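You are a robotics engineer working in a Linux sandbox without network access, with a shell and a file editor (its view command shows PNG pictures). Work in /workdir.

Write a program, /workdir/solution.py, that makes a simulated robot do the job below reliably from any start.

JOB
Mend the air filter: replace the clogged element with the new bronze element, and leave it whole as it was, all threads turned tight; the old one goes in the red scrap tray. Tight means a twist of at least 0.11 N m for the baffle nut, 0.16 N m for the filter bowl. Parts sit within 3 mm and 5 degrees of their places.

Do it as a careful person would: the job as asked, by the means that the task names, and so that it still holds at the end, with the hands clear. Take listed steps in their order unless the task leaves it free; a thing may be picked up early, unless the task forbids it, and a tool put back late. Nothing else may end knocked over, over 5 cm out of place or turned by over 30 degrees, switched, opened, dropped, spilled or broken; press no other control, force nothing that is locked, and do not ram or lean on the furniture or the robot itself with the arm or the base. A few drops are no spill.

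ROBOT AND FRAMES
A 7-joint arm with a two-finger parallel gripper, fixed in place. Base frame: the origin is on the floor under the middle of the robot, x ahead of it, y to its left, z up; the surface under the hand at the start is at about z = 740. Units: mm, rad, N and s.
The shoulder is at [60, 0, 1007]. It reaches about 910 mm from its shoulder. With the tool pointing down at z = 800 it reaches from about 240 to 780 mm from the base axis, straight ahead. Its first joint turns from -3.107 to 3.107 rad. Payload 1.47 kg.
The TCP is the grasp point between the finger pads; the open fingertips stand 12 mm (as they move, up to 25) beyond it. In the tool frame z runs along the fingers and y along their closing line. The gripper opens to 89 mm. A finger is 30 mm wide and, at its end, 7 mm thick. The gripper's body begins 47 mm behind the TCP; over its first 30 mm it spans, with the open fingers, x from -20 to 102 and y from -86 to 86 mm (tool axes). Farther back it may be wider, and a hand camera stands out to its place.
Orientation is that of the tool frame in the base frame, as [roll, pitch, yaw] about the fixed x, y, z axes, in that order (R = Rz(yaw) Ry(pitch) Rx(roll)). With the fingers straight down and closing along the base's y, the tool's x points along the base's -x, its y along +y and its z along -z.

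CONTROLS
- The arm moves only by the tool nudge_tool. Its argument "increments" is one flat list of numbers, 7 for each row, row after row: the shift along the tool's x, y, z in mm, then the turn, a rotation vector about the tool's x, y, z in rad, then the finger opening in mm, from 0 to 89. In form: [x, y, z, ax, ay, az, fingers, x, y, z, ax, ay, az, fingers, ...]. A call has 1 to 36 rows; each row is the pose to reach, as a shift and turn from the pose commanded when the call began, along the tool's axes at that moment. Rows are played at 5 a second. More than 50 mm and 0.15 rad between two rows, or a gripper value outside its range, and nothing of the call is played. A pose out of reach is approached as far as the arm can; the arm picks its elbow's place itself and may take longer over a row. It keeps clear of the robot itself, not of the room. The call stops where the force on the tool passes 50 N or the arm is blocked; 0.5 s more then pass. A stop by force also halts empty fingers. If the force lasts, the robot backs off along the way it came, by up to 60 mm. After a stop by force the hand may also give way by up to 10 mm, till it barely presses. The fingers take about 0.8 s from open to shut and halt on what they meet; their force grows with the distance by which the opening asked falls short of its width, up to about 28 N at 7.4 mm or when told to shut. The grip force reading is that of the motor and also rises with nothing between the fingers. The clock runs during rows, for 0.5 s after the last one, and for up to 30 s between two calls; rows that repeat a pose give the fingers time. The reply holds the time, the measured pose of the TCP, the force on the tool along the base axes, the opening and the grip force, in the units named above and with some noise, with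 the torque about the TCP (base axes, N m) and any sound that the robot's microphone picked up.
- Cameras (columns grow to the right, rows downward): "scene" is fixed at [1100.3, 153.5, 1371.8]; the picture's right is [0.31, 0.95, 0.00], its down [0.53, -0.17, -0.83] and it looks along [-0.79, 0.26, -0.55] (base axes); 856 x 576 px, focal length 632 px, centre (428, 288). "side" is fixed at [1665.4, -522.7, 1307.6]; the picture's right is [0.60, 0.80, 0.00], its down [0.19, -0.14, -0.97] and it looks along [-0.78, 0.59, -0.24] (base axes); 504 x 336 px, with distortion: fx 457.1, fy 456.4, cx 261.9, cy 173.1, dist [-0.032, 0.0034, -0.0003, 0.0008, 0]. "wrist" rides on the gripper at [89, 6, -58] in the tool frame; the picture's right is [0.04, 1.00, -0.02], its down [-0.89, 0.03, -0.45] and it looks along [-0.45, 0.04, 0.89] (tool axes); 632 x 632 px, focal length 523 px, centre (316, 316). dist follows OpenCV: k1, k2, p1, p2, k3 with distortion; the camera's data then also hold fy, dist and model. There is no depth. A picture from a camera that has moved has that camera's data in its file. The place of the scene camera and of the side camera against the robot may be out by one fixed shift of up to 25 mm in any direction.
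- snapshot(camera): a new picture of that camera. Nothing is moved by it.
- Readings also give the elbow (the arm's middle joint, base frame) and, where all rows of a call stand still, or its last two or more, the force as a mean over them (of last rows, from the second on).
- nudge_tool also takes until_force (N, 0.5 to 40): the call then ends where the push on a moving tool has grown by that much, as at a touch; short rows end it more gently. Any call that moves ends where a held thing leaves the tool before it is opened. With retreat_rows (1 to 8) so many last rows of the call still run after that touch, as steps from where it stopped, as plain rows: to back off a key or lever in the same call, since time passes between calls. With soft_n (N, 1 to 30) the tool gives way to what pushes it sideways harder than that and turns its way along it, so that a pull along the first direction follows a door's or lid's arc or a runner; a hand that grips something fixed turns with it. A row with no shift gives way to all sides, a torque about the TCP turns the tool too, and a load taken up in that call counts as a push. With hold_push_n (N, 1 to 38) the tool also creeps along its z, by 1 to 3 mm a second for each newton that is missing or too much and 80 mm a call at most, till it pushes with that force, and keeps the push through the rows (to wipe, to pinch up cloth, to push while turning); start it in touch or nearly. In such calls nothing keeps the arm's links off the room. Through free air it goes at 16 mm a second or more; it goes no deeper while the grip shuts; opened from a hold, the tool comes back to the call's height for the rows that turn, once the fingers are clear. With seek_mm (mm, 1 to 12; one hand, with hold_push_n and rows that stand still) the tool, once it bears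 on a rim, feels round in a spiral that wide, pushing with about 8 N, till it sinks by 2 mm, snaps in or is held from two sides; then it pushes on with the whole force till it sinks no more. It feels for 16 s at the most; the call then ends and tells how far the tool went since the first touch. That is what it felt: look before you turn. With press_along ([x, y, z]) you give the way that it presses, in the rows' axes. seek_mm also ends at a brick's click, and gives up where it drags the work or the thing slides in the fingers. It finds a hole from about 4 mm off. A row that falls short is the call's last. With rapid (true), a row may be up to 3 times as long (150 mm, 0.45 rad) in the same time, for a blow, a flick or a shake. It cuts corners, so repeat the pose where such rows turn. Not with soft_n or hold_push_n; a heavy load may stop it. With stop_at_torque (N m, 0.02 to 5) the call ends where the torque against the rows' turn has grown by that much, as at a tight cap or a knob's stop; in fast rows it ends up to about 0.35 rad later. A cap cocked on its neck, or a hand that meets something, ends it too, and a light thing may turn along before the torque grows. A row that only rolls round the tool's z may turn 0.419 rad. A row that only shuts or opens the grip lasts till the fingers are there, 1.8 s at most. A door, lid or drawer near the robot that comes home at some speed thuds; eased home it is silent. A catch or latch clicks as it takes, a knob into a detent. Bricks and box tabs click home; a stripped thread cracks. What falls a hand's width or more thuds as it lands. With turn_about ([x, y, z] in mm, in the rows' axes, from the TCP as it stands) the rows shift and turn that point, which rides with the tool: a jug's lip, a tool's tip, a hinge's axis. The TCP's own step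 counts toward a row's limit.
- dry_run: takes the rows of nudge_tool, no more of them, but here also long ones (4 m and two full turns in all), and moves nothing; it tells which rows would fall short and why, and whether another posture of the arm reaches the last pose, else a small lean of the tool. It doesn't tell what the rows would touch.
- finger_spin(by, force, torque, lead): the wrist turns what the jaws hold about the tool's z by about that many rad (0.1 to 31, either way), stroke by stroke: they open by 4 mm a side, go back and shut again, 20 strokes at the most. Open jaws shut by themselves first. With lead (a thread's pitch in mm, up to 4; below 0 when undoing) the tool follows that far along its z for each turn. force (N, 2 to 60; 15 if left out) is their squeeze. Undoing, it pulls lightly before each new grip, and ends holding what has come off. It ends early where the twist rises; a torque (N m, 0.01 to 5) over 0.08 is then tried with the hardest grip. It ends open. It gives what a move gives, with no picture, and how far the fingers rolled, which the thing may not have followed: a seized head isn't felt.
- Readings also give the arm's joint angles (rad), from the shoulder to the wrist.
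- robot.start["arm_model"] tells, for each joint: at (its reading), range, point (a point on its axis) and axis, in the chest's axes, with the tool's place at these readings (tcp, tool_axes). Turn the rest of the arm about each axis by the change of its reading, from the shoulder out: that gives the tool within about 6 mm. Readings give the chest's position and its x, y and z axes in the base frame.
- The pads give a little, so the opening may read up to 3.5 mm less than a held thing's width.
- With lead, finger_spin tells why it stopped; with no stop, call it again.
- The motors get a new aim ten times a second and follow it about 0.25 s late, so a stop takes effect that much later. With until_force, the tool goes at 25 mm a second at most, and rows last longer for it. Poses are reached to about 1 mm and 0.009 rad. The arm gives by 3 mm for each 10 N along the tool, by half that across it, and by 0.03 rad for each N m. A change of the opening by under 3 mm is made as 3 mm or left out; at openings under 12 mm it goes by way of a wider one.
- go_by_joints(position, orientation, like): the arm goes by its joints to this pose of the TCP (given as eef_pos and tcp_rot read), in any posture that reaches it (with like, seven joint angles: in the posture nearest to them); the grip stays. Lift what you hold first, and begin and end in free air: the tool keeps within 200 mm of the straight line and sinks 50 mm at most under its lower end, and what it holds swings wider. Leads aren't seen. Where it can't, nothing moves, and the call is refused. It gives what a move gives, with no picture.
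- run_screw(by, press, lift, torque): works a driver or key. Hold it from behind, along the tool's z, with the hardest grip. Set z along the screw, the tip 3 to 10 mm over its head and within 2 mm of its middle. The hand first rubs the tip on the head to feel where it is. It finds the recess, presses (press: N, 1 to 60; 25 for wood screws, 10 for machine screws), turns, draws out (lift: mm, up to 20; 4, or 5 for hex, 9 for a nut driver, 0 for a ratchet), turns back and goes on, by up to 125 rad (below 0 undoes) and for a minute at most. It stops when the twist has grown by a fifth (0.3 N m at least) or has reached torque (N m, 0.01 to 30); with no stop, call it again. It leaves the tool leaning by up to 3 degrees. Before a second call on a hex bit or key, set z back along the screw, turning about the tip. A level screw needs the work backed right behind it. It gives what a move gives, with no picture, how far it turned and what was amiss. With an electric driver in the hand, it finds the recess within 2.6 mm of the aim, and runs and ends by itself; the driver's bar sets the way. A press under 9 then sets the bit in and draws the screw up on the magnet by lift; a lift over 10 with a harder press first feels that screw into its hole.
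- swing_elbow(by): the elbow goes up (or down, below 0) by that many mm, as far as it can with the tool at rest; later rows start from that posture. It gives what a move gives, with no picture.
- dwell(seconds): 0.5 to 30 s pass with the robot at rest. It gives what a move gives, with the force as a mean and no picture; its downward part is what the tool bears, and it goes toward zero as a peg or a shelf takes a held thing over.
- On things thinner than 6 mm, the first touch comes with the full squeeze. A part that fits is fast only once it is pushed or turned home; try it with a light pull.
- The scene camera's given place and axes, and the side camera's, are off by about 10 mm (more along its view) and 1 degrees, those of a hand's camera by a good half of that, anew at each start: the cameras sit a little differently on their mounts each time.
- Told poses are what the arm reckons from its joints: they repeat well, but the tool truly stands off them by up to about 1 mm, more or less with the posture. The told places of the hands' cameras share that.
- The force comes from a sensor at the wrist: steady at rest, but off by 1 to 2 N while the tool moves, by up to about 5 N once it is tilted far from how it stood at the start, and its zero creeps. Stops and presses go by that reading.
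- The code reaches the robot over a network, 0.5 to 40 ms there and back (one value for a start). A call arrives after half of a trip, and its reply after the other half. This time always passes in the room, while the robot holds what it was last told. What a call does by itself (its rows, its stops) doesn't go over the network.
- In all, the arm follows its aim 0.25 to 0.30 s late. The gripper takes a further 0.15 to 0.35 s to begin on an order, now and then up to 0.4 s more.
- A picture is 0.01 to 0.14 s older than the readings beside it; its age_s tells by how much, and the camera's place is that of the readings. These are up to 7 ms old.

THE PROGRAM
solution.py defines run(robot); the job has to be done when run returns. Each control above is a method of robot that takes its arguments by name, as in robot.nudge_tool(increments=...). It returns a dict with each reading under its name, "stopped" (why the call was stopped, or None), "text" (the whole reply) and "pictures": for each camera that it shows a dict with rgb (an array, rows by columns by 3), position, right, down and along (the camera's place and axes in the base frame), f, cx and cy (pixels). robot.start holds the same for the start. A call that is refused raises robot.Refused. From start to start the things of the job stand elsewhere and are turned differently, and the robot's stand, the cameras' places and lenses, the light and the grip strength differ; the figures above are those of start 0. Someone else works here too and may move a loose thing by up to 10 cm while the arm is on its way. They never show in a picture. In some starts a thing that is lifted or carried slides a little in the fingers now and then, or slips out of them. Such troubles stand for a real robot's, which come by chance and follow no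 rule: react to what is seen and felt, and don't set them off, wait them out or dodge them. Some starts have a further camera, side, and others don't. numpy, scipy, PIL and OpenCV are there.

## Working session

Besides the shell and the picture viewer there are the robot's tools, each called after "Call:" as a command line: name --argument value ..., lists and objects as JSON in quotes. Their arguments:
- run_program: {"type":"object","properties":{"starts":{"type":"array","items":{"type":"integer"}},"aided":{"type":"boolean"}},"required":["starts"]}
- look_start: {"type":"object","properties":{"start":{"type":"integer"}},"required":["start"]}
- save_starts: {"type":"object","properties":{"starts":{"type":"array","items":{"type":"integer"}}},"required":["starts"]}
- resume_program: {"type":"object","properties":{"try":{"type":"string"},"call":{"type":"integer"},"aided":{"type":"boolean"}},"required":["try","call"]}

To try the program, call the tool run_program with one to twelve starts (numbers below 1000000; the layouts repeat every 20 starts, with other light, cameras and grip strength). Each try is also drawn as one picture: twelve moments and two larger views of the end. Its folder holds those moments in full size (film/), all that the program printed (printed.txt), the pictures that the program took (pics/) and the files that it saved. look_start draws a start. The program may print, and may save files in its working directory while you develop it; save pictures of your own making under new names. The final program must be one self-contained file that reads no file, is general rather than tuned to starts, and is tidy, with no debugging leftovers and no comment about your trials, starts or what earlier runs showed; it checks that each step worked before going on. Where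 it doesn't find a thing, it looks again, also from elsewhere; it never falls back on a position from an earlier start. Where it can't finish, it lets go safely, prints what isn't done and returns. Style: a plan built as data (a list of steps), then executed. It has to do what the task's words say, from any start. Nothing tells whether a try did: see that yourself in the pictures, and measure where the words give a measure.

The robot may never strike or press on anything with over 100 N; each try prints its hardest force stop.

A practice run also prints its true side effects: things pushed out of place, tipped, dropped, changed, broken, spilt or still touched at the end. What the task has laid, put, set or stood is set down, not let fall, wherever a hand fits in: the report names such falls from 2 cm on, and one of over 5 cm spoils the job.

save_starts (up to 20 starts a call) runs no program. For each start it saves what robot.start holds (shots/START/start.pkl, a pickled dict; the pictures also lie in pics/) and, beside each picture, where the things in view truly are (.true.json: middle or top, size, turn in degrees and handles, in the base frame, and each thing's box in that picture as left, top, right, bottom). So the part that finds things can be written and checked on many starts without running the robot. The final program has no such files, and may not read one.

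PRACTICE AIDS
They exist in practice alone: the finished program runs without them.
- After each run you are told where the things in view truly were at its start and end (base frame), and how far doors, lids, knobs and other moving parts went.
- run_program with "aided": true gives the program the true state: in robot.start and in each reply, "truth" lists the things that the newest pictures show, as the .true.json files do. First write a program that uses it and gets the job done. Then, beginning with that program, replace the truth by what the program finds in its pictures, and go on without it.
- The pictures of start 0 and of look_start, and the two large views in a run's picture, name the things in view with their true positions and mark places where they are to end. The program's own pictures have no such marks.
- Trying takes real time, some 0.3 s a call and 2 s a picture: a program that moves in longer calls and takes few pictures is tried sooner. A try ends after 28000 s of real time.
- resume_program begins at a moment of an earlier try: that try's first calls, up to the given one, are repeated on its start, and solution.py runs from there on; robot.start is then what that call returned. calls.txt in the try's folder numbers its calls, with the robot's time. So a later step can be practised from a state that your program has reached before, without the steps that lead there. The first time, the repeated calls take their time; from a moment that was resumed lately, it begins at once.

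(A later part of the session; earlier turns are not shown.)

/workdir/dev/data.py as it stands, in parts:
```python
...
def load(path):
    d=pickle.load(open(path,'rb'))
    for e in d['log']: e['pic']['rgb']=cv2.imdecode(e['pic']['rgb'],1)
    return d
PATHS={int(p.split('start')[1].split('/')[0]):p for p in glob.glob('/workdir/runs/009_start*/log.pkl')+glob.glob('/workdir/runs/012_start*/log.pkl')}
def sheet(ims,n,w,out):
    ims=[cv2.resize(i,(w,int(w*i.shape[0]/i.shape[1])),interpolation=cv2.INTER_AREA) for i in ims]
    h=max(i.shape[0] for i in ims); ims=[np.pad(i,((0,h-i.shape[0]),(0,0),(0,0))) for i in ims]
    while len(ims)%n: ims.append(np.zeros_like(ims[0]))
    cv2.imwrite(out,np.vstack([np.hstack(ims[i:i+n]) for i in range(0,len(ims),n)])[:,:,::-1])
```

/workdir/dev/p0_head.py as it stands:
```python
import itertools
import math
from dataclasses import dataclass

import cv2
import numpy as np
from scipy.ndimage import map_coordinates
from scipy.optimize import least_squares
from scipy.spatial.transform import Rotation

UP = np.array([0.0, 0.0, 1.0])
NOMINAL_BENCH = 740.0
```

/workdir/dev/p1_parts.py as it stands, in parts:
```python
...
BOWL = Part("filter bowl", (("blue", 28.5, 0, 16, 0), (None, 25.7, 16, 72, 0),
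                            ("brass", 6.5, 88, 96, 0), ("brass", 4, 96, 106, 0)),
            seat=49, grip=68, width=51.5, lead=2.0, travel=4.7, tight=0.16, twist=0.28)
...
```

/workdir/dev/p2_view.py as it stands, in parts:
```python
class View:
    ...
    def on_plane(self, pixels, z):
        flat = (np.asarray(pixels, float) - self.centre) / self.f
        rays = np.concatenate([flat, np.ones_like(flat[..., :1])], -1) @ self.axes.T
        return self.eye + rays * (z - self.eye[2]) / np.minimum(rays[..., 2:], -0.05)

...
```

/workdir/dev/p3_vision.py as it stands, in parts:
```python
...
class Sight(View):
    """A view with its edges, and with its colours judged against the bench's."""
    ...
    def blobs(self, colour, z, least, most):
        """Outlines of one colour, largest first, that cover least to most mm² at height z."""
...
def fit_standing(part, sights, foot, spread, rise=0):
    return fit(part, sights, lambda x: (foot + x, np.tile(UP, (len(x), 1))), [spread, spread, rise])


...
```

```bash
cd /workdir; cat dev/lib0.py dev/e7.py; cat dev/data.py dev/t_fit.py
```

```text
import math, pickle
import numpy as np, cv2
from scipy.spatial.transform import Rotation as Rot

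def down(yaw):
    return Rot.from_euler('xyz', [math.pi, 0, yaw]).as_matrix()
def wrap(a): return (a + math.pi) % (2*math.pi) - math.pi

class Arm:
    def __init__(s, robot):
        s.r = robot; s.st = robot.start; s.open = 89.0 if robot.start['grip_width']>80 else 0.0; s.truth = {}; s.n=0
        s.take(robot.start)
    def take(s, rep):
        if 'eef_pos' in rep: s.st = rep
        t = rep.get('truth')
        if t:
            for th in (t['things'] if isinstance(t, dict) else t): s.truth[th['name']] = th
        return rep
    @property
    def p(s): return np.array(s.st['eef_pos'], float)
    @property
    def R(s): return Rot.from_euler('xyz', s.st['tcp_rot']).as_matrix()
    @property
    def yaw(s): return math.atan2(s.R[1,0], s.R[0,0])
    def show(s, tag):
        st = s.st
        print(tag, 't',st['time'], st['eef_pos'], st['tcp_rot'], 'F', st['wrist_force'], 'T', st['wrist_torque'], 'w', st['grip_width'], st['grasp_force'], 'j7', st['joint angles'][6], 'stop', st['stopped'])
    def nudge(s, rows, **kw):
        return s.take(s.r.nudge_tool(increments=[float(v) for r in rows for v in r], **kw))
    def move(s, p, rel=None, yaw=None, step=40, opening=None, **kw):
        """rel: yaw relative to the azimuth of p"""
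        p = np.array(p, float)
        if opening is not None: s.open = opening
        az0 = math.atan2(s.p[1], s.p[0]-60); az1 = math.atan2(p[1], p[0]-60)
        j7 = s.st['joint angles'][6]
        if rel is not None: yaw = az1 + rel
        if yaw is None: yaw = s.yaw
        dy = wrap(yaw - s.yaw)
        pred = j7 + wrap(az1-az0) - dy
        if pred > math.pi: dy += 2*math.pi
        if pred < -math.pi: dy -= 2*math.pi
        R = s.R
        d = R.T @ (p - s.p)
        tilt = Rot.from_matrix(R.T @ down(s.yaw))
        n = max(1, math.ceil(np.linalg.norm(d)/step), math.ceil(abs(dy)/0.14))
        if n > 36:
            s.move((s.p+p)/2, yaw=s.yaw+dy/2, step=step, **kw)
            return s.move(p, yaw=yaw, step=step, **kw)
        rows = []
        for i in range(1, n+1):
            f = i/n
            rv = (Rot.from_rotvec(tilt.as_rotvec()*f) * Rot.from_rotvec([0,0,-dy*f])).as_rotvec()
            rows.append([*(d*f), *rv, s.open])
        return s.nudge(rows, **kw)
    def grip(s, w, n=1):
        s.open = w
        return s.nudge([[0,0,0,0,0,0,w]]*n)
    def snap(s, cam='wrist', save=None):
        rep = s.take(s.r.snapshot(camera=cam))
        if save: pickle.dump(rep, open(f'{save}.pkl','wb'))
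        return rep['pictures'][cam]
def extra(rep):
    return ' | '.join(l for l in rep['text'].split('\n') if not l.startswith(('time','eef','tcp','wrist_','joint','elbow','chest','grip_w','grasp_f')))
def tr(a,*names):
    for n in names:
        t=a.truth.get(n); print('   TRUE',n,t and (t['centre'],t['yaw'],t['tilt']))
HAND=[(-15,15,None,25),(-18,18,86,-8),(-40,40,86,-47),(-20,102,30,-47),(-75,105,60,-77)]
def clearance(obs,p,R,w):
    q=(obs[:,:3]-p)@R; best=1e9
    for x0,x1,y,z in HAND:
        y=y or w/2+12
        d=np.stack([np.maximum(np.maximum(x0-q[:,0],q[:,0]-x1),0),np.maximum(abs(q[:,1])-y,0),np.maximum(q[:,2]-z,0)],1)
        best=min(best,(np.linalg.norm(d,axis=1)-obs[:,3]).min())
    return best
class Lost(Exception): pass
def run(robot):
    a=Arm(robot); log=[]; ref={}; a.show=lambda t:None; tr=lambda *x:None
    def shot(tag,cam='wrist'):
        pic=dict(a.snap(cam)); pic['rgb']=cv2.imencode('.png',pic['rgb'])[1]
        t=a.st['truth']
        log.append(dict(tag=tag,cam=cam,pic=pic,p=a.p,R=a.R,w=a.st['grip_width'],truth=t,known=dict(a.truth)))
    def inhand(n,tag):
        shot(tag+' '+n); t=a.truth[n]
        o=a.R.T@(np.array(t['centre'])-a.p)
        if tag in('off','gripped'): ref[n]=o
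        if np.linalg.norm(o-ref[n])>2.2 or t['tilt']>1: print('  SLID',n,tag,'t',a.st['time'],np.round(ref[n],1),np.round(o,1),'tilt',t['tilt'],'w',a.st['grip_width'],a.st['grasp_force'])
    def mv(p,**kw):
        rep=a.move(p,**kw)
        if rep['stopped'] and 'as much as was asked' not in rep['stopped']:
            print('STOP',rep['time'],a.p,rep['grip_width'],extra(rep))
            if a.open==0: raise Lost()
        return rep
    def settle(p,**kw):
        mv(p,**kw); a.nudge([[0]*6+[a.open]])
        if np.linalg.norm(a.p-p)>1.2: mv(p)
    start={k:v.get('centre',v.get('top')) for k,v in a.truth.items()}
    def moved():
        for k in ('bronze element','red scrap tray'):
            v=a.truth[k]; c=v.get('centre',v.get('top'))
            if k in start and np.linalg.norm(np.array(c)-start[k])>8: print('MOVED',k,start.pop(k),c,'at',a.st['time'],a.p)
    F=np.array(a.truth['filter bowl']['centre'][:2]); T=a.truth['bronze element']['foot_top_z'][0]
    pos=lambda n: np.array(a.truth[n].get('centre',a.truth[n].get('top'))[:2])
    parked={}
    def obstacles(skip=None):
        o=[[*F,T+z,r] for z,r in ((10,65),(50,35),(75,20),(100,18))]
        for n,h,r in (('filter bowl',106,29),('bronze element',42,15),('baffle nut',14,18)):
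            if n!=skip and np.linalg.norm(pos(n)-F)>40: o+=[[*pos(n),T+z,r] for z in np.arange(h-r,-r,-15)]
        o+=[[*(pos('red scrap tray')+np.array([u,v])@Rot.from_euler('z',a.truth['red scrap tray']['yaw'],degrees=True).as_matrix()[:2,:2].T),T+25,5] for u in np.linspace(-65,65,11) for v in np.linspace(-50,50,9) if abs(u)==65 or abs(v)==50]
        L=a.truth.get('filter leaflet')
        if L:
            M=Rot.from_euler('z',L['yaw'],degrees=True).as_matrix()[:2,:2]
            if (np.array(L['centre'][:2])-F)@M[:,1]<0: M=-M
            o+=[[*(L['centre'][:2]+M@[u,-96+h*0.5]),T+h,5] for u in np.linspace(-210,210,22) for h in np.linspace(0,265,14)]
        return np.array(o,float)
    def best_rel(p,w,skip):
        az=math.atan2(p[1],p[0]-60); obs=obstacles(skip)
        sc=[(min(clearance(obs,np.array(p),down(az+r),w),30)-2*abs(r),r) for r in np.arange(-2.6,2.7,0.2)]
        return max(sc)[1]
    def park_place(r,skip,h):
        obs=obstacles(skip); best=[]
        for ang in np.arange(0,6.28,0.2):
            q=F+r*np.array([math.cos(ang),math.sin(ang)]); d=np.linalg.norm(q-[60,0])
            if 340<d<680: best.append((min((np.linalg.norm(obs[:,:2]-q,axis=1)-obs[:,3]).min(),90)-0.05*abs(d-470),tuple(q)))
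        return np.array(max(best)[1])
    def put(n,q,z,w,foot):
        rel=best_rel([*q,z],w,n); mv([*q,a.p[2]],rel=rel,step=30); inhand(n,'over')
        mv([*q,z+12],step=25); inhand(n,'low'); mv([*q,z-8],step=2,until_force=3); a.show('set '+n)
        a.grip(w); mv([*q,z+70]); shot('above '+n); mv([*q,T+200],opening=89); shot('high '+n); tr(a,n)
    def pick(n,h,w):
        q=pos(n); rel=best_rel([*q,T+h],w,n); mv([*q,T+200],rel=rel,opening=89); shot('high '+n); moved()
        q=pos(n); rel=best_rel([*q,T+h],w,n); settle(np.array([*q,T+h+70]),rel=rel,opening=w); shot('above '+n); moved()
        q=pos(n); settle(np.array([*q,T+h]),step=20); shot('at '+n); moved(); a.grip(0); inhand(n,'gripped')
        mv([*q,T+h+125],step=20); inhand(n,'lifted'); settle(np.array([*F,T+h+125]),rel=0,step=30); inhand(n,'over filter')
    def spin(n,by,lead,**kw):
        z0=a.p[2]; tot=0
        for i in range(8):
            rep=a.take(robot.finger_spin(by=by if by>0 else -12.5,force=28,lead=lead,**kw)); tot+=rep['fingers rolled']
            if rep['stopped'] and by<0 and 'come off' not in rep['stopped']:
                print('JAM',n,tot,rep['stopped']); a.grip(0,2); a.nudge([[0,0,0.1*i,0,0,0.33*i,0] for i in (1,2,3)]); continue
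            if rep['stopped']: break
            if by<0: a.open=rep['grip_width']; mv([*F,z0+abs(tot*lead)/6.283])
        else: raise Lost()
        print(n,round(tot,1),round(a.p[2]-z0,1),rep['stopped'][:20],end='; ')
        a.open=0 if a.st['grasp_force']>5 else a.st['grip_width']
    try:
        C=F+np.random.default_rng(int(T+F[0])).uniform(-30,30,2)
        mv([a.p[0],a.p[1],max(a.p[2],1045)])
        j7=a.st['joint angles'][6]; s=-1 if j7>0 else 1
        for rel in (2.4,0.8,-0.8,-2.4):
            mv([*C,1045],rel=s*rel); a.grip(89); shot('survey')
        for rel in (-2.4,-0.8,0.8):
            mv([*F,T+205],rel=s*rel); a.grip(89); shot('close')
        moved(); shot('scene','scene')
        settle(np.array([*F,T+118]),step=20); shot('at filter bowl')
        spin('bowl',-31,-2); inhand('filter bowl','off'); mv([*F,T+68+125],step=15); inhand('filter bowl','lifted')
        put('filter bowl',park_place(150,'filter bowl',68),T+68,75,0)
        for rel in (1.0,-1.0): mv([*F,T+175],rel=rel); shot('nut on')
        settle(np.array([*F,T+126]),step=20,opening=55); spin('nut',-31,-1.25); inhand('baffle nut','off'); mv([*F,T+26+125],step=10); inhand('baffle nut','lifted')
        put('baffle nut',park_place(120,'baffle nut',26),T+26,55,0)
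        mv([*F,T+170],rel=0); shot('old on'); settle(np.array([*F,T+102]),step=20,opening=55); a.grip(0); inhand('clogged element','gripped')
        mv([*F,T+44+125],step=15); inhand('clogged element','lifted'); moved()
        put('clogged element',pos('red scrap tray'),T+48,50,4); moved()
        pick('bronze element',44,55)
        mv([*F,T+112],step=6,until_force=4); a.show('el'); rep=a.nudge([[0]*7]*10,hold_push_n=6,seek_mm=5); print('z',round(a.p[2]-T,1),end='; ')
        a.grip(55); mv([*F,T+170]); shot('new on'); tr(a,'bronze element')
        start.pop('bronze element',0); pick('baffle nut',26,55)
        mv([*F,T+140]); mv([*F,T+128],step=1,until_force=3); a.show('nut'); rep=a.nudge([[0]*7]*10,hold_push_n=6,seek_mm=5); print('z',round(a.p[2]-T,1),end='; ')
        spin('nut',31,1.25,torque=0.2); mv([*F,T+200],opening=55); shot('nut back'); tr(a,'baffle nut')
        pick('filter bowl',68,75)
        mv([*F,T+135],step=6,until_force=4); mv([*F,T+112],step=1.5,until_force=4); a.show('bowl'); rep=a.nudge([[0]*7]*10,hold_push_n=6); print('z',round(a.p[2]-T,1),end='; ')
        spin('bowl',31,2,torque=0.3); mv([*F,T+230],opening=89); shot('done'); tr(a,'filter bowl')
    except Lost:
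        a.take(robot.dwell(seconds=2)); shot('lost'); shot('lost','scene'); mv([*a.p[:2],T+250],opening=89); shot('lost high'); print('LOST',[(k,v['centre'],v['tilt']) for k,v in a.truth.items() if k in ('filter bowl','baffle nut','clogged element','bronze element')])
    pickle.dump(dict(log=log,T=T,F=F),open('log.pkl','wb'))
import pickle,glob,cv2,numpy as np
def load(path):
    d=pickle.load(open(path,'rb'))
    for e in d['log']: e['pic']['rgb']=cv2.imdecode(e['pic']['rgb'],1)
    return d
PATHS={int(p.split('start')[1].split('/')[0]):p for p in glob.glob('/workdir/runs/009_start*/log.pkl')+glob.glob('/workdir/runs/012_start*/log.pkl')}
def sheet(ims,n,w,out):
    ims=[cv2.resize(i,(w,int(w*i.shape[0]/i.shape[1])),interpolation=cv2.INTER_AREA) for i in ims]
    h=max(i.shape[0] for i in ims); ims=[np.pad(i,((0,h-i.shape[0]),(0,0),(0,0))) for i in ims]
    while len(ims)%n: ims.append(np.zeros_like(ims[0]))
    cv2.imwrite(out,np.vstack([np.hstack(ims[i:i+n]) for i in range(0,len(ims),n)])[:,:,::-1])
from data import *
import time,sys
exec(''.join(open(f).read() for f in ('p0_head.py','p1_parts.py','p2_view.py','p3_vision.py')))
M=pickle.load(open('mounts.pkl','rb'))
PARTS={p.name:p for p in (BOWL,NUT,OLD,NEW)}
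def bench_colour(d):
    px=[]
    for e in d['log'][:4]:
        v=View(e['pic']); c,ok=v.rectify(v.rgb,level_grid(d['F'],d['T'],170,5)); px.append(c[ok])
    return np.median(np.concatenate(px),0)
def draw(s,part,pose,zoom=None):
    im=cv2.resize(s.rgb,None,fx=3,fy=3,interpolation=cv2.INTER_CUBIC); pts=[]
    old=s.edge_at
    def spy(p,t): pts.append(s.project(p)[0]); return old(p,t)
    s.edge_at=spy; likeness(part,s,pose.foot[None],pose.axis[None]); s.edge_at=old
    P=pts[0]*3+1
    for u in P: cv2.circle(im,(int(u[0]),int(u[1])),2,(0,255,0),-1)
    c=(P.min(0)+P.max(0))/2; r=np.ptp(P,axis=0).max()*0.62
    return cv2.getRectSubPix(im,(int(2*r),int(2*r)),tuple(map(float,c)))
if __name__=='__main__':
  res={}; ims=[]
  for s in sorted(PATHS):
    d=load(PATHS[s]); T=d['T']; bc=bench_colour(d)
    for e in d['log']:
        k=e['tag'].split(' ')[0]; n=[p for p in PARTS if e['tag'].endswith(p)]
        if not n or k not in ('above','over'): continue
        part=PARTS[n[0]]; S=Sight(e['pic'],M[s],bc); t=e['known'][n[0]]; foot=np.array([*t['centre'][:2],t['foot_top_z'][0]],float)
        t0=time.time()
        if k=='above': po=fit_standing(part,[S],foot+[3,-4,0],10); err=[*(po.foot-foot),0]
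        else: po=fit_held(part,S,e['p'],e['R']); err=[*(e['R'].T@(po.foot-foot)),math.degrees(math.asin(po.axis@e['R'][:,0]))]
        res.setdefault((k,n[0]),[]).append([*err,po.edges,po.tint,time.time()-t0])
        if s==int(sys.argv[1]) and len(res[(k,n[0])])>len([1 for i in ims if 0]) : ims.append(draw(S,part,po))
  np.set_printoptions(precision=2,suppress=True,linewidth=170)
  for k,v in res.items(): v=np.array(v); print(k,len(v),'\n  mean',v.mean(0),'max',abs(v[:,:4]).max(0),'min',v[:,4:6].min(0))
  sheet(ims,5,360,'../tmp/a.png')
```

```bash
cd /workdir; cat > dev/t_geo.py <<'E'
import json,glob,numpy as np,math
for s in range(20):
    th={}
    for f in glob.glob(f'/workdir/shots/{s}/**/*.true.json',recursive=True):
        d=json.load(open(f))
        for t in (d['things'] if isinstance(d,dict) else d): th[t['name']]=t
    if s==0: print(list(th)); print(th['filter leaflet']); print(th['red scrap tray'])
    g=lambda n: np.array(th[n].get('centre',th[n].get('top'))[:2],float)
    F=g('filter bowl'); L=th['filter leaflet']; y=math.radians(L['yaw']); M=np.array([[math.cos(y),-math.sin(y)],[math.sin(y),math.cos(y)]])
    if (g('filter leaflet')-F)@M[:,1]<0: M=-M
    o=g('filter leaflet')-96*M[:,1]
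    rel=lambda n: np.round((g(n)-o)@M).astype(int) if n in th else None
    pol=lambda n: (int(np.linalg.norm(g(n)-[60,0])), round(math.atan2(g(n)[1],g(n)[0]-60),2)) if n in th else None
    print(s,'F',rel('filter bowl'),pol('filter bowl'),'new',rel('bronze element'),pol('bronze element'),'tray',rel('red scrap tray'),pol('red scrap tray'),'normal',round(math.atan2(M[1,1],M[0,1]),2), 'new-tray',int(np.linalg.norm(g('bronze element')-g('red scrap tray'))))
E
python3 dev/t_geo.py; cd dev; python3 - <<'E'
from data import *
ims=[]
for s in (1,7,12):
    d=load(PATHS[s]); ims+=[e['pic']['rgb'] for e in d['log'][:4]]
sheet(ims,4,400,'../tmp/a.png')
E
```

```text
['bronze element', 'baffle nut', 'filter bowl', 'clogged element', 'red scrap tray']Traceback (most recent call last):
  File "/workdir/dev/t_geo.py", line 7, in <module>
    if s==0: print(list(th)); print(th['filter leaflet']); print(th['red scrap tray'])
                                    ~~^^^^^^^^^^^^^^^^^^
KeyError: 'filter leaflet'
```

View /workdir/tmp/a.png

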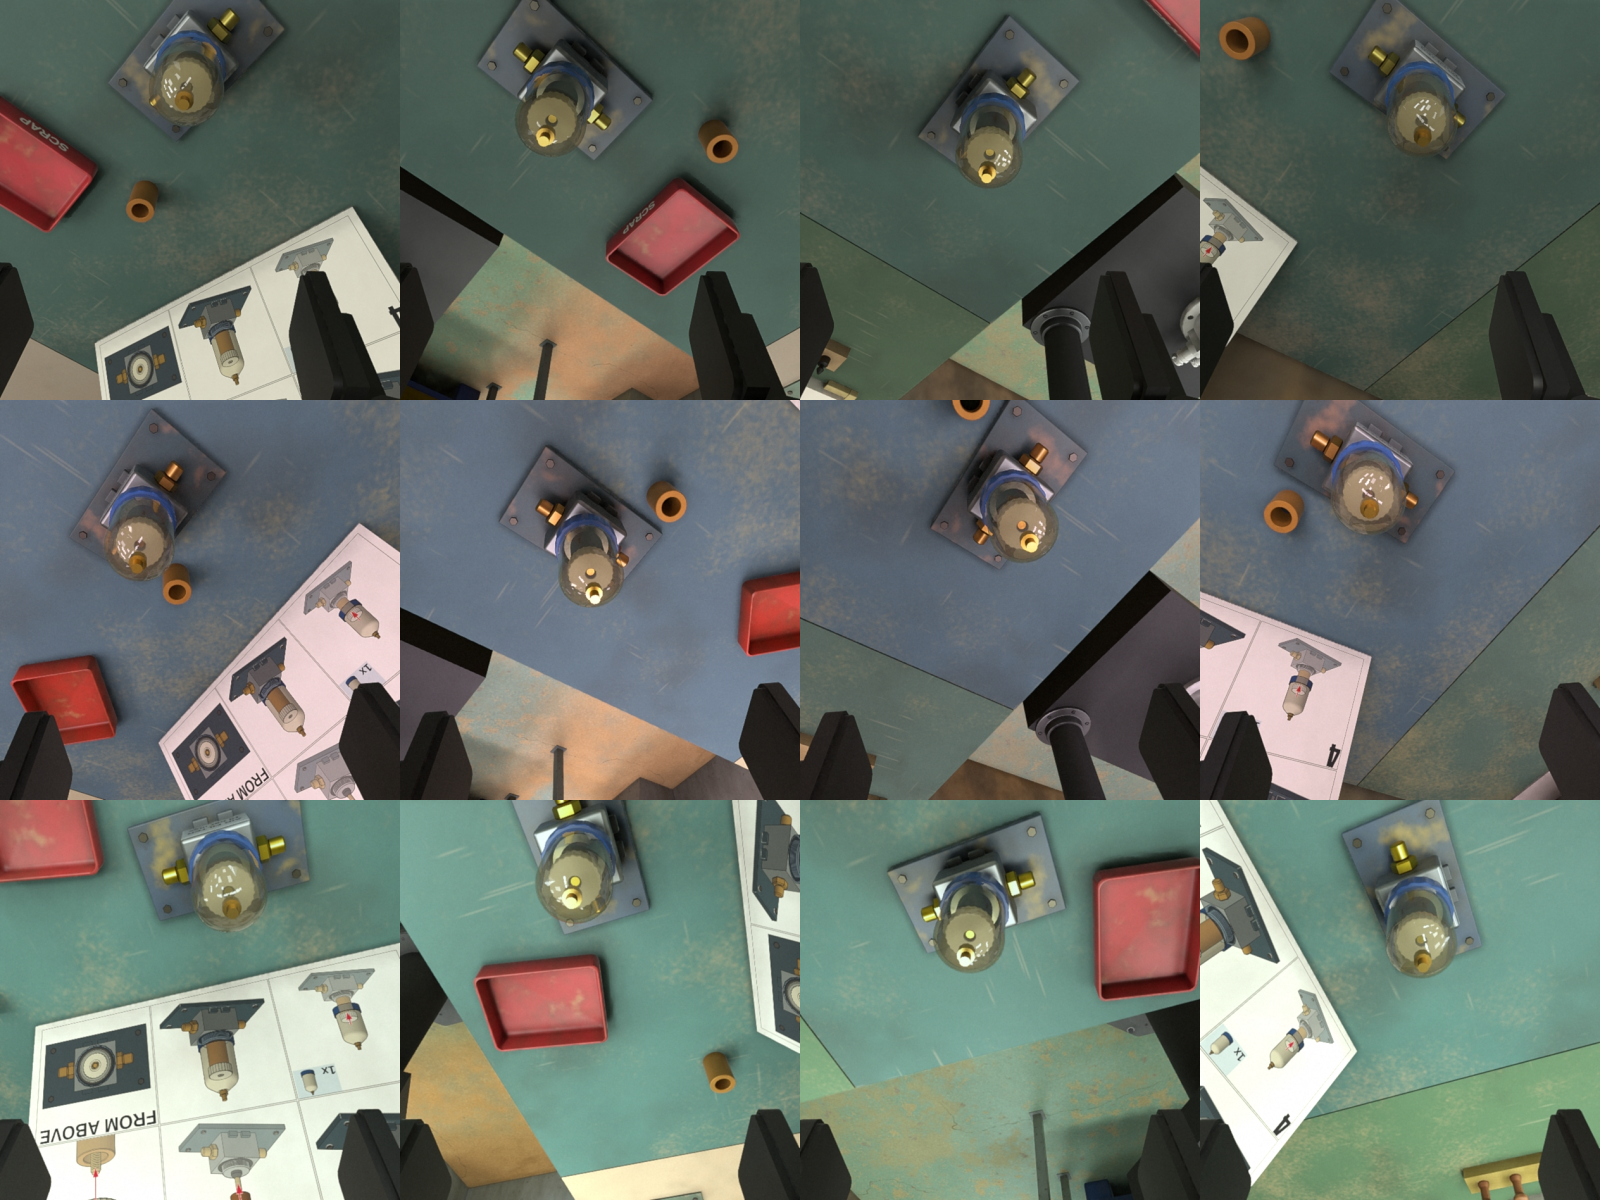

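```bash
cd /workdir/dev; cat > t_geo.py <<'E'
from data import *
import math
for s in sorted(PATHS):
    d=load(PATHS[s]); th=d['log'][7]['known']
    if s==1: print(list(th)); print(th['filter leaflet']); print(th['red scrap tray'])
    g=lambda n: np.array(th[n].get('centre',th[n].get('top'))[:2],float)
    F=g('filter bowl'); L=th['filter leaflet']; y=math.radians(L['yaw']); M=np.array([[math.cos(y),-math.sin(y)],[math.sin(y),math.cos(y)]])
    if (g('filter leaflet')-F)@M[:,1]<0: M=-M
    o=g('filter leaflet')-96*M[:,1]
    rel=lambda n: np.round((g(n)-o)@M).astype(int) if n in th else None
    pol=lambda n: (int(np.linalg.norm(g(n)-[60,0])), round(math.atan2(g(n)[1],g(n)[0]-60),2)) if n in th else None
    print(s,'F',rel('filter bowl'),pol('filter bowl'),'new',rel('bronze element'),pol('bronze element'),'tray',rel('red scrap tray'),pol('red scrap tray'),'normal',round(math.atan2(M[1,1],M[0,1]),2), 'new-tray',int(np.linalg.norm(g('bronze element')-g('red scrap tray'))))
import json,glob
for s in range(20):
    th={}
    for f in glob.glob(f'/workdir/shots/{s}/**/*.true.json',recursive=True):
        d=json.load(open(f))
        for t in (d['things'] if isinstance(d,dict) else d): th[t['name']]=t
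    g=lambda n: np.array(th[n].get('centre',th[n].get('top'))[:2],float)
    pol=lambda n: (int(np.linalg.norm(g(n)-[60,0])), round(math.atan2(g(n)[1],g(n)[0]-60),2),int(np.linalg.norm(g(n)-g('filter bowl')))) if n in th else None
    print(s,pol('filter bowl'),pol('bronze element'),pol('red scrap tray'), pickle.load(open(f'/workdir/shots/{s}/start.pkl','rb'))['eef_pos'])
E
python3 t_geo.py; python3 - <<'E'
from data import *
import glob
sheet([cv2.imread(glob.glob(f'/workdir/shots/{s}/pics/*scene.png')[0])[:,:,::-1] for s in (3,8,12,15,17,19)],3,620,'../tmp/a.png')
E
```

```text
['bronze element', 'baffle nut', 'filter bowl', 'clogged element', 'red scrap tray', 'scrap tray', 'filter leaflet']
{'name': 'filter leaflet', 'centre': [344.0, 734.0, 878.0], 'size': [420.0, 193.0, 265.0], 'yaw': -14.0, 'tilt': 0, 'foot_top_z': [745.0, 1011.0]}
{'name': 'red scrap tray', 'top': [313.0, 372.0, 749.0], 'size': [120.0, 90.0], 'yaw': -91.0}
1 F [-158 -243] (445, 1.46) new [ -24 -155] (534, 1.19) tray [  57 -263] (449, 0.97) normal 1.33 new-tray 134
2 F [  34 -193] (512, 1.19) new [ 367 -223] (586, 0.58) tray [ 203 -165] (566, 0.88) normal 1.19 new-tray 173
4 F [ -68 -224] (521, 1.41) new [ 302 -360] (644, 0.75) tray [ 156 -162] (679, 1.12) normal 1.73 new-tray 246
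5 F [ -66 -202] (402, -0.09) new [ 117 -337] (432, -0.63) tray [ 242 -191] (616, -0.53) normal 0.4 new-tray 191
6 F [ -64 -149] (494, 1.26) new [  39 -143] (548, 1.09) tray [ 204 -206] (609, 0.8) normal 1.66 new-tray 176
7 F [ -95 -206] (473, 1.39) new [ -44 -135] (555, 1.34) tray [ 187 -155] (647, 0.98) normal 1.64 new-tray 232
8 F [ -40 -215] (377, 0.07) new [ 115 -238] (388, -0.34) tray [ 291 -287] (453, -0.75) normal 0.09 new-tray 182
9 F [ -93 -157] (481, 1.14) new [ -38 -276] (381, 0.94) tray [ 112 -249] (478, 0.66) normal 1.31 new-tray 152
10 F [-215 -152] (488, 0.55) new [  68 -287] (607, 0.01) tray [ -19 -174] (599, 0.25) normal 1.1 new-tray 142
11 F [-174 -182] (481, 1.06) new [ 166 -399] (638, 0.37) tray [  86 -142] (688, 0.78) normal 1.66 new-tray 269
12 F [ -51 -134] (664, 1.2) new [246 -57] (644, 0.73) tray [  92 -225] (516, 1.06) normal 0.65 new-tray 227
13 F [   7 -216] (505, 1.64) new [ 247 -296] (453, 1.12) tray [ 162 -162] (560, 1.35) normal 1.5 new-tray 157
14 F [  51 -211] (465, 1.63) new [ 279 -221] (492, 1.16) tray [ 197 -148] (539, 1.35) normal 1.55 new-tray 109
0 (488, 1.0, 0) (710, 0.48, 377) (603, 0.7, 198) [209.8, 402.5, 1157.8]
1 (445, 1.46, 0) (534, 1.19, 160) (449, 0.97, 216) [353.8, 281.5, 1093.0]
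2 (512, 1.19, 0) (586, 0.58, 334) (566, 0.88, 172) [297.6, 321.7, 1072.2]
3 (476, 1.72, 0) (557, 1.64, 91) (521, 1.25, 238) [19.1, 356.2, 1167.4]
4 (521, 1.41, 0) (644, 0.75, 394) (679, 1.12, 232) [289.3, 366.2, 1102.8]
5 (402, -0.09, 0) (432, -0.63, 227) (616, -0.53, 307) [368.9, -152.8, 1107.1]
6 (494, 1.26, 0) (548, 1.09, 103) (609, 0.8, 273) [-30.2, 402.0, 1079.2]
7 (473, 1.39, 0) (555, 1.34, 87) (647, 0.98, 286) [193.2, 331.2, 1123.0]
8 (377, 0.07, 0) (388, -0.34, 157) (453, -0.75, 338) [388.5, -252.5, 1111.1]
9 (481, 1.14, 0) (381, 0.94, 130) (478, 0.66, 224) [455.8, 82.0, 1172.4]
10 (488, 0.55, 0) (607, 0.01, 313) (599, 0.25, 197) [370.7, 124.1, 1072.7]
11 (481, 1.06, 0) (638, 0.37, 403) (688, 0.78, 262) [159.4, 398.4, 1119.3]
12 (664, 1.2, 0) (644, 0.73, 306) (516, 1.06, 169) [372.5, 382.8, 1104.6]
13 (505, 1.64, 0) (453, 1.12, 252) (560, 1.35, 164) [256.4, 459.0, 1088.2]
14 (465, 1.63, 0) (492, 1.16, 227) (539, 1.35, 159) [-43.5, 513.7, 1111.6]
15 (527, 1.41, 0) (608, 1.12, 181) (537, 1.0, 213) [274.7, 372.5, 1116.9]
16 (467, 1.46, 0) (645, 0.81, 395) (618, 1.07, 259) [373.5, 117.9, 1123.8]
17 (473, 1.49, 0) (377, 1.3, 124) (472, 1.15, 158) [124.6, 336.6, 1122.5]
18 (458, 1.56, 0) (462, 0.82, 330) (471, 1.2, 162) [-103.2, 414.7, 1150.0]
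19 (475, 1.32, 0) (637, 0.66, 392) (614, 0.92, 254) [56.7, 454.4, 1160.0]
```

View /workdir/tmp/a.png

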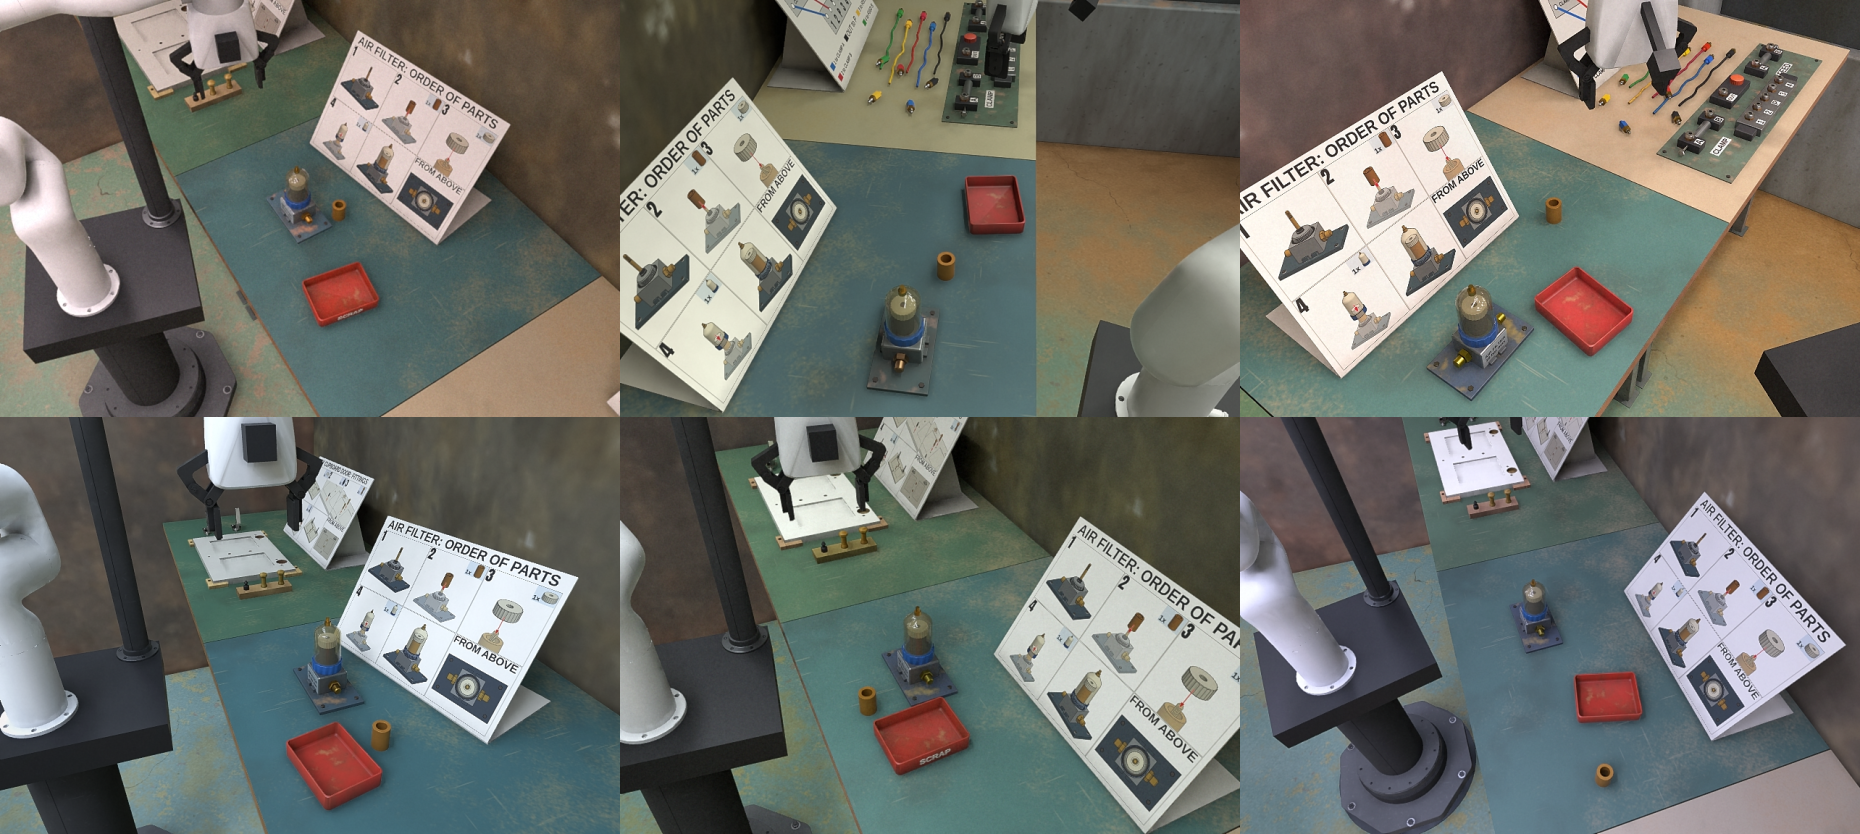

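```bash
cd /workdir
python3 - <<'E'
import pickle,numpy as np
d=pickle.load(open('shots/0/start.pkl','rb'))
print([k for k in d]); print(d['arm_model'])
for s in range(20):
    d=pickle.load(open(f'shots/{s}/start.pkl','rb')); print(s,d['chest position'],d['joint angles'],d['tcp_rot'],d['grip_width'],list(d['pictures']))
E
grep -n "short\|reach" runs/012_start12/calls.txt | head; head -20 runs/012_start12/calls.txt; cd dev; python3 -c "
from data import *
d=load(PATHS[12])
for e in d['log'][:8]: print(e['tag'],e['p'],np.linalg.norm(e['p'][:2]-[60,0]).round(),e['R'][:,2].round(3))"
```

```text
['stopped', 'text', 'time', 'eef_pos', 'tcp_rot', 'wrist_force', 'wrist_torque', 'grip_width', 'grasp_force', 'joint angles', 'elbow', 'chest position', 'chest axes', 'pictures', 'arm_model']
{'at': [1.20375, -0.11921, 0.01012, 1.62193, 0.00105, 1.63956, -1.92719], 'range': [[-3.05433, 3.05433], [-2.02458, 2.05949], [-3.05433, 3.05433], [-0.05236, 3.15905], [-3.05433, 3.05433], [-1.65806, 3.10669], [-3.05433, 3.05433]], 'point': [[60.0, 0.0, 0.0], [60.0, 0.0, 0.0], [47.5, -32.5, 290.9], [65.7, 16.3, 297.2], [183.2, 331.6, 397.8], [183.2, 331.6, 397.8], [209.7, 402.7, 300.7]], 'axis': [[0.0, 0.0, 1.0], [-0.9334, 0.3589, 0.0], [-0.0427, -0.1109, 0.9929], [-0.9369, 0.3495, -0.0012], [0.3486, 0.9348, 0.068], [-0.937, 0.3494, -0.0002], [-0.0001, -0.0009, -1.0]], 'slides': [False, False, False, False, False, False, False], 'tcp': [209.7, 402.6, 150.9], 'tool_axes': [[-1.0, 0.0005, 0.0001], [0.0005, 1.0, -0.0009], [-0.0001, -0.0009, -1.0]]}
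0 [0.1, -0.1, 1007.1] [1.204, -0.119, 0.01, 1.621, 0.002, 1.639, -1.927] [-3.142, 0.0, -3.141] 88.9 ['scene', 'wrist', 'side']
1 [-0.1, 0.0, 1006.8] [0.757, -0.239, 0.005, 1.93, 0.002, 1.45, -2.379] [3.142, 0.0, 3.141] 88.8 ['scene', 'wrist', 'side']
2 [0.0, -0.1, 1007.0] [0.93, -0.267, 0.003, 2.016, 0.002, 1.393, -2.21] [-3.141, 0.0, -3.14] 88.9 ['scene', 'wrist', 'side']
3 [0.1, -0.1, 1007.0] [1.674, -0.346, 0.009, 1.808, 0.003, 1.679, -1.459] [-3.141, 0.0, 3.142] 88.9 ['scene', 'wrist', 'side']
4 [0.1, 0.1, 1007.0] [0.995, -0.15, 0.014, 1.815, 0.002, 1.478, -2.131] [-3.14, 0.0, -3.141] 88.9 ['scene', 'wrist', 'side']
5 [0.0, -0.0, 1006.9] [-1.644, -0.737, 0.761, 2.032, 0.487, 1.676, 2.171] [3.141, 0.002, 3.14] 88.8 ['scene', 'wrist', 'side']
6 [-0.0, -0.1, 1007.1] [1.777, -0.227, 0.014, 1.958, 0.002, 1.41, -1.351] [3.141, 0.0, -3.141] 88.7 ['scene', 'wrist', 'side']
7 [0.1, -0.1, 1007.1] [1.175, -0.389, 0.01, 1.977, 0.003, 1.555, -1.958] [3.142, 0.0, 3.141] 88.9 ['scene', 'wrist', 'side']
8 [0.0, -0.1, 1006.9] [-0.656, -0.206, 0.0, 1.847, 0.0, 1.501, 2.484] [3.142, 0.0, -3.138] 88.8 ['scene', 'wrist', 'side']
9 [0.0, 0.1, 1007.0] [1.871, -0.714, -1.0, 1.602, -0.623, 1.906, -2.37] [3.142, 0.0, -3.142] 88.8 ['scene', 'wrist', 'side']
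10 [0.1, 0.0, 1006.9] [1.134, -0.602, -0.548, 2.187, -0.302, 1.489, -2.45] [-3.14, 0.0, -3.14] 88.7 ['scene', 'wrist', 'side']
11 [0.1, 0.1, 1006.9] [1.318, -0.215, 0.007, 1.831, 0.002, 1.525, -1.817] [-3.142, 0.0, 3.142] 88.8 ['scene', 'wrist', 'side']
12 [-0.0, -0.1, 1007.2] [0.885, 0.066, 0.003, 1.567, -0.002, 1.51, -2.253] [-3.138, 0.0, 3.14] 88.9 ['scene', 'wrist', 'side']
13 [0.0, 0.0, 1006.9] [1.162, 0.075, 0.005, 1.606, 0.0, 1.461, -1.974] [-3.142, 0.0, 3.142] 88.8 ['scene', 'wrist', 'side']
14 [0.2, -0.1, 1007.1] [1.759, 0.182, 0.012, 1.403, -0.003, 1.557, -1.37] [3.141, 0.0, 3.141] 88.8 ['scene', 'wrist', 'side']
15 [-0.1, -0.1, 1006.9] [1.03, -0.15, 0.016, 1.775, 0.002, 1.518, -2.096] [-3.141, 0.0, 3.141] 88.8 ['scene', 'wrist', 'side']
16 [-0.0, -0.1, 1007.1] [1.251, -0.609, -0.597, 2.016, -0.328, 1.646, -2.424] [3.141, 0.0, -3.141] 88.7 ['scene', 'wrist', 'side']
17 [0.0, 0.0, 1007.0] [1.389, -0.436, -0.005, 2.016, -0.002, 1.564, -1.756] [-3.14, 0.0, 3.14] 88.8 ['scene', 'wrist', 'side']
18 [-0.1, 0.0, 1007.0] [1.932, -0.072, 0.012, 1.593, 0.002, 1.621, -1.204] [-3.14, 0.0, -3.135] 88.7 ['scene', 'wrist', 'side']
19 [0.1, 0.2, 1007.1] [1.557, -0.03, 0.021, 1.518, 0.0, 1.653, -1.564] [3.142, 0.0, -3.141] 88.7 ['scene', 'wrist', 'side']
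1 0.8 s nudge_tool
2 3.4 s nudge_tool
3 4.9 s nudge_tool
4 4.9 s snapshot
5 7.9 s nudge_tool
6 8.7 s nudge_tool
7 8.7 s snapshot
8 11.7 s nudge_tool
9 12.5 s nudge_tool
10 12.5 s snapshot
11 15.5 s nudge_tool
12 16.3 s nudge_tool
13 16.3 s snapshot
14 17.9 s nudge_tool
15 18.6 s nudge_tool
16 18.6 s snapshot
17 21.7 s nudge_tool
18 22.5 s nudge_tool
19 22.5 s snapshot
20 25.5 s nudge_tool
survey [ 323.9  603.3 1046.7] 658.0 [-0.002  0.005 -1.   ]
survey [ 323.   602.9 1044.4] 658.0 [ 0.003 -0.004 -1.   ]
survey [ 324.1  602.9 1045.3] 658.0 [-0.001  0.003 -1.   ]
survey [ 323.6  603.6 1044.5] 659.0 [-0.001 -0.    -1.   ]
close [301.3 618.4 936.2] 664.0 [-0.003  0.002 -1.   ]
close [300.2 619.6 936.1] 665.0 [-0.  0. -1.]
close [301.1 618.6 935.6] 664.0 [ 0.001 -0.004 -1.   ]
scene [301.1 618.6 935.6] 664.0 [ 0.001 -0.004 -1.   ]
```

```bash
cd /workdir/dev; cat > t_scene.py <<'E'
from data import *
import json,sys
exec(''.join(open(f).read() for f in ('p0_head.py','p1_parts.py','p2_view.py','p3_vision.py')))
np.set_printoptions(precision=2,suppress=True,linewidth=170)
ims=[]
for s in range(20):
    d=pickle.load(open(f'../shots/{s}/start.pkl','rb')); pic=d['pictures']['scene']
    th={}
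    for f in glob.glob(f'/workdir/shots/{s}/**/*.true.json',recursive=True):
        j=json.load(open(f))
        for t in (j['things'] if isinstance(j,dict) else j): th[t['name']]=t
    F=np.array(th['filter bowl']['centre'][:2])
    h,w=pic['rgb'].shape[:2]
    S=Sight(pic,np.zeros(6),np.median(pic['rgb'][h//3:2*h//3,w//3:2*w//3],axis=(0,1)))
    out=[]
    for b in S.blobs('blue',797,150,6000)[:8]:
        c=S.on_plane(b,797).mean(0); r=np.linalg.norm(c[:2]-[60,0])
        if not 280<r<780: continue
        po=fit_standing(BOWL,[S],np.array([*c[:2],789]),35)
        out.append((round(po.score,2),round(po.edges,2),round(po.tint,2),int(np.linalg.norm(po.foot[:2]-F))))
    print(s,sorted(out)[::-1])
    ims.append(np.dstack([S.colours['red'],S.colours['bronze'],S.colours['blue']])*200+S.rgb*0.2)
sheet([i.astype(np.uint8) for i in ims],4,470,'../tmp/a.png')
E
python3 t_scene.py | sed 's/np.float64//g'
```

```text
0 [((0.9), (0.57), (0.83), 29)]
1 [((0.88), (0.53), (0.87), 44)]
2 [((0.93), (0.61), (0.8), 16)]
3 [((0.89), (0.55), (0.83), 52)]
4 [((0.91), (0.58), (0.81), 39)]
5 [((0.85), (0.54), (0.77), 15)]
6 [((0.92), (0.58), (0.86), 41)]
7 [((0.92), (0.56), (0.9), 29)]
8 [((0.86), (0.55), (0.77), 11)]
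9 [((0.9), (0.56), (0.85), 21)]
10 [((0.87), (0.55), (0.8), 55)]
11 [((0.87), (0.56), (0.78), 35)]
12 [((0.89), (0.58), (0.78), 19), ((0.35), (0.23), (0.3), 590)]
13 [((0.88), (0.54), (0.84), 54)]
14 [((0.79), (0.5), (0.74), 28)]
15 [((0.83), (0.5), (0.82), 19)]
16 [((0.87), (0.54), (0.81), 10)]
17 [((0.87), (0.53), (0.83), 42)]
18 [((0.93), (0.59), (0.85), 14)]
19 [((0.82), (0.52), (0.76), 35)]
```

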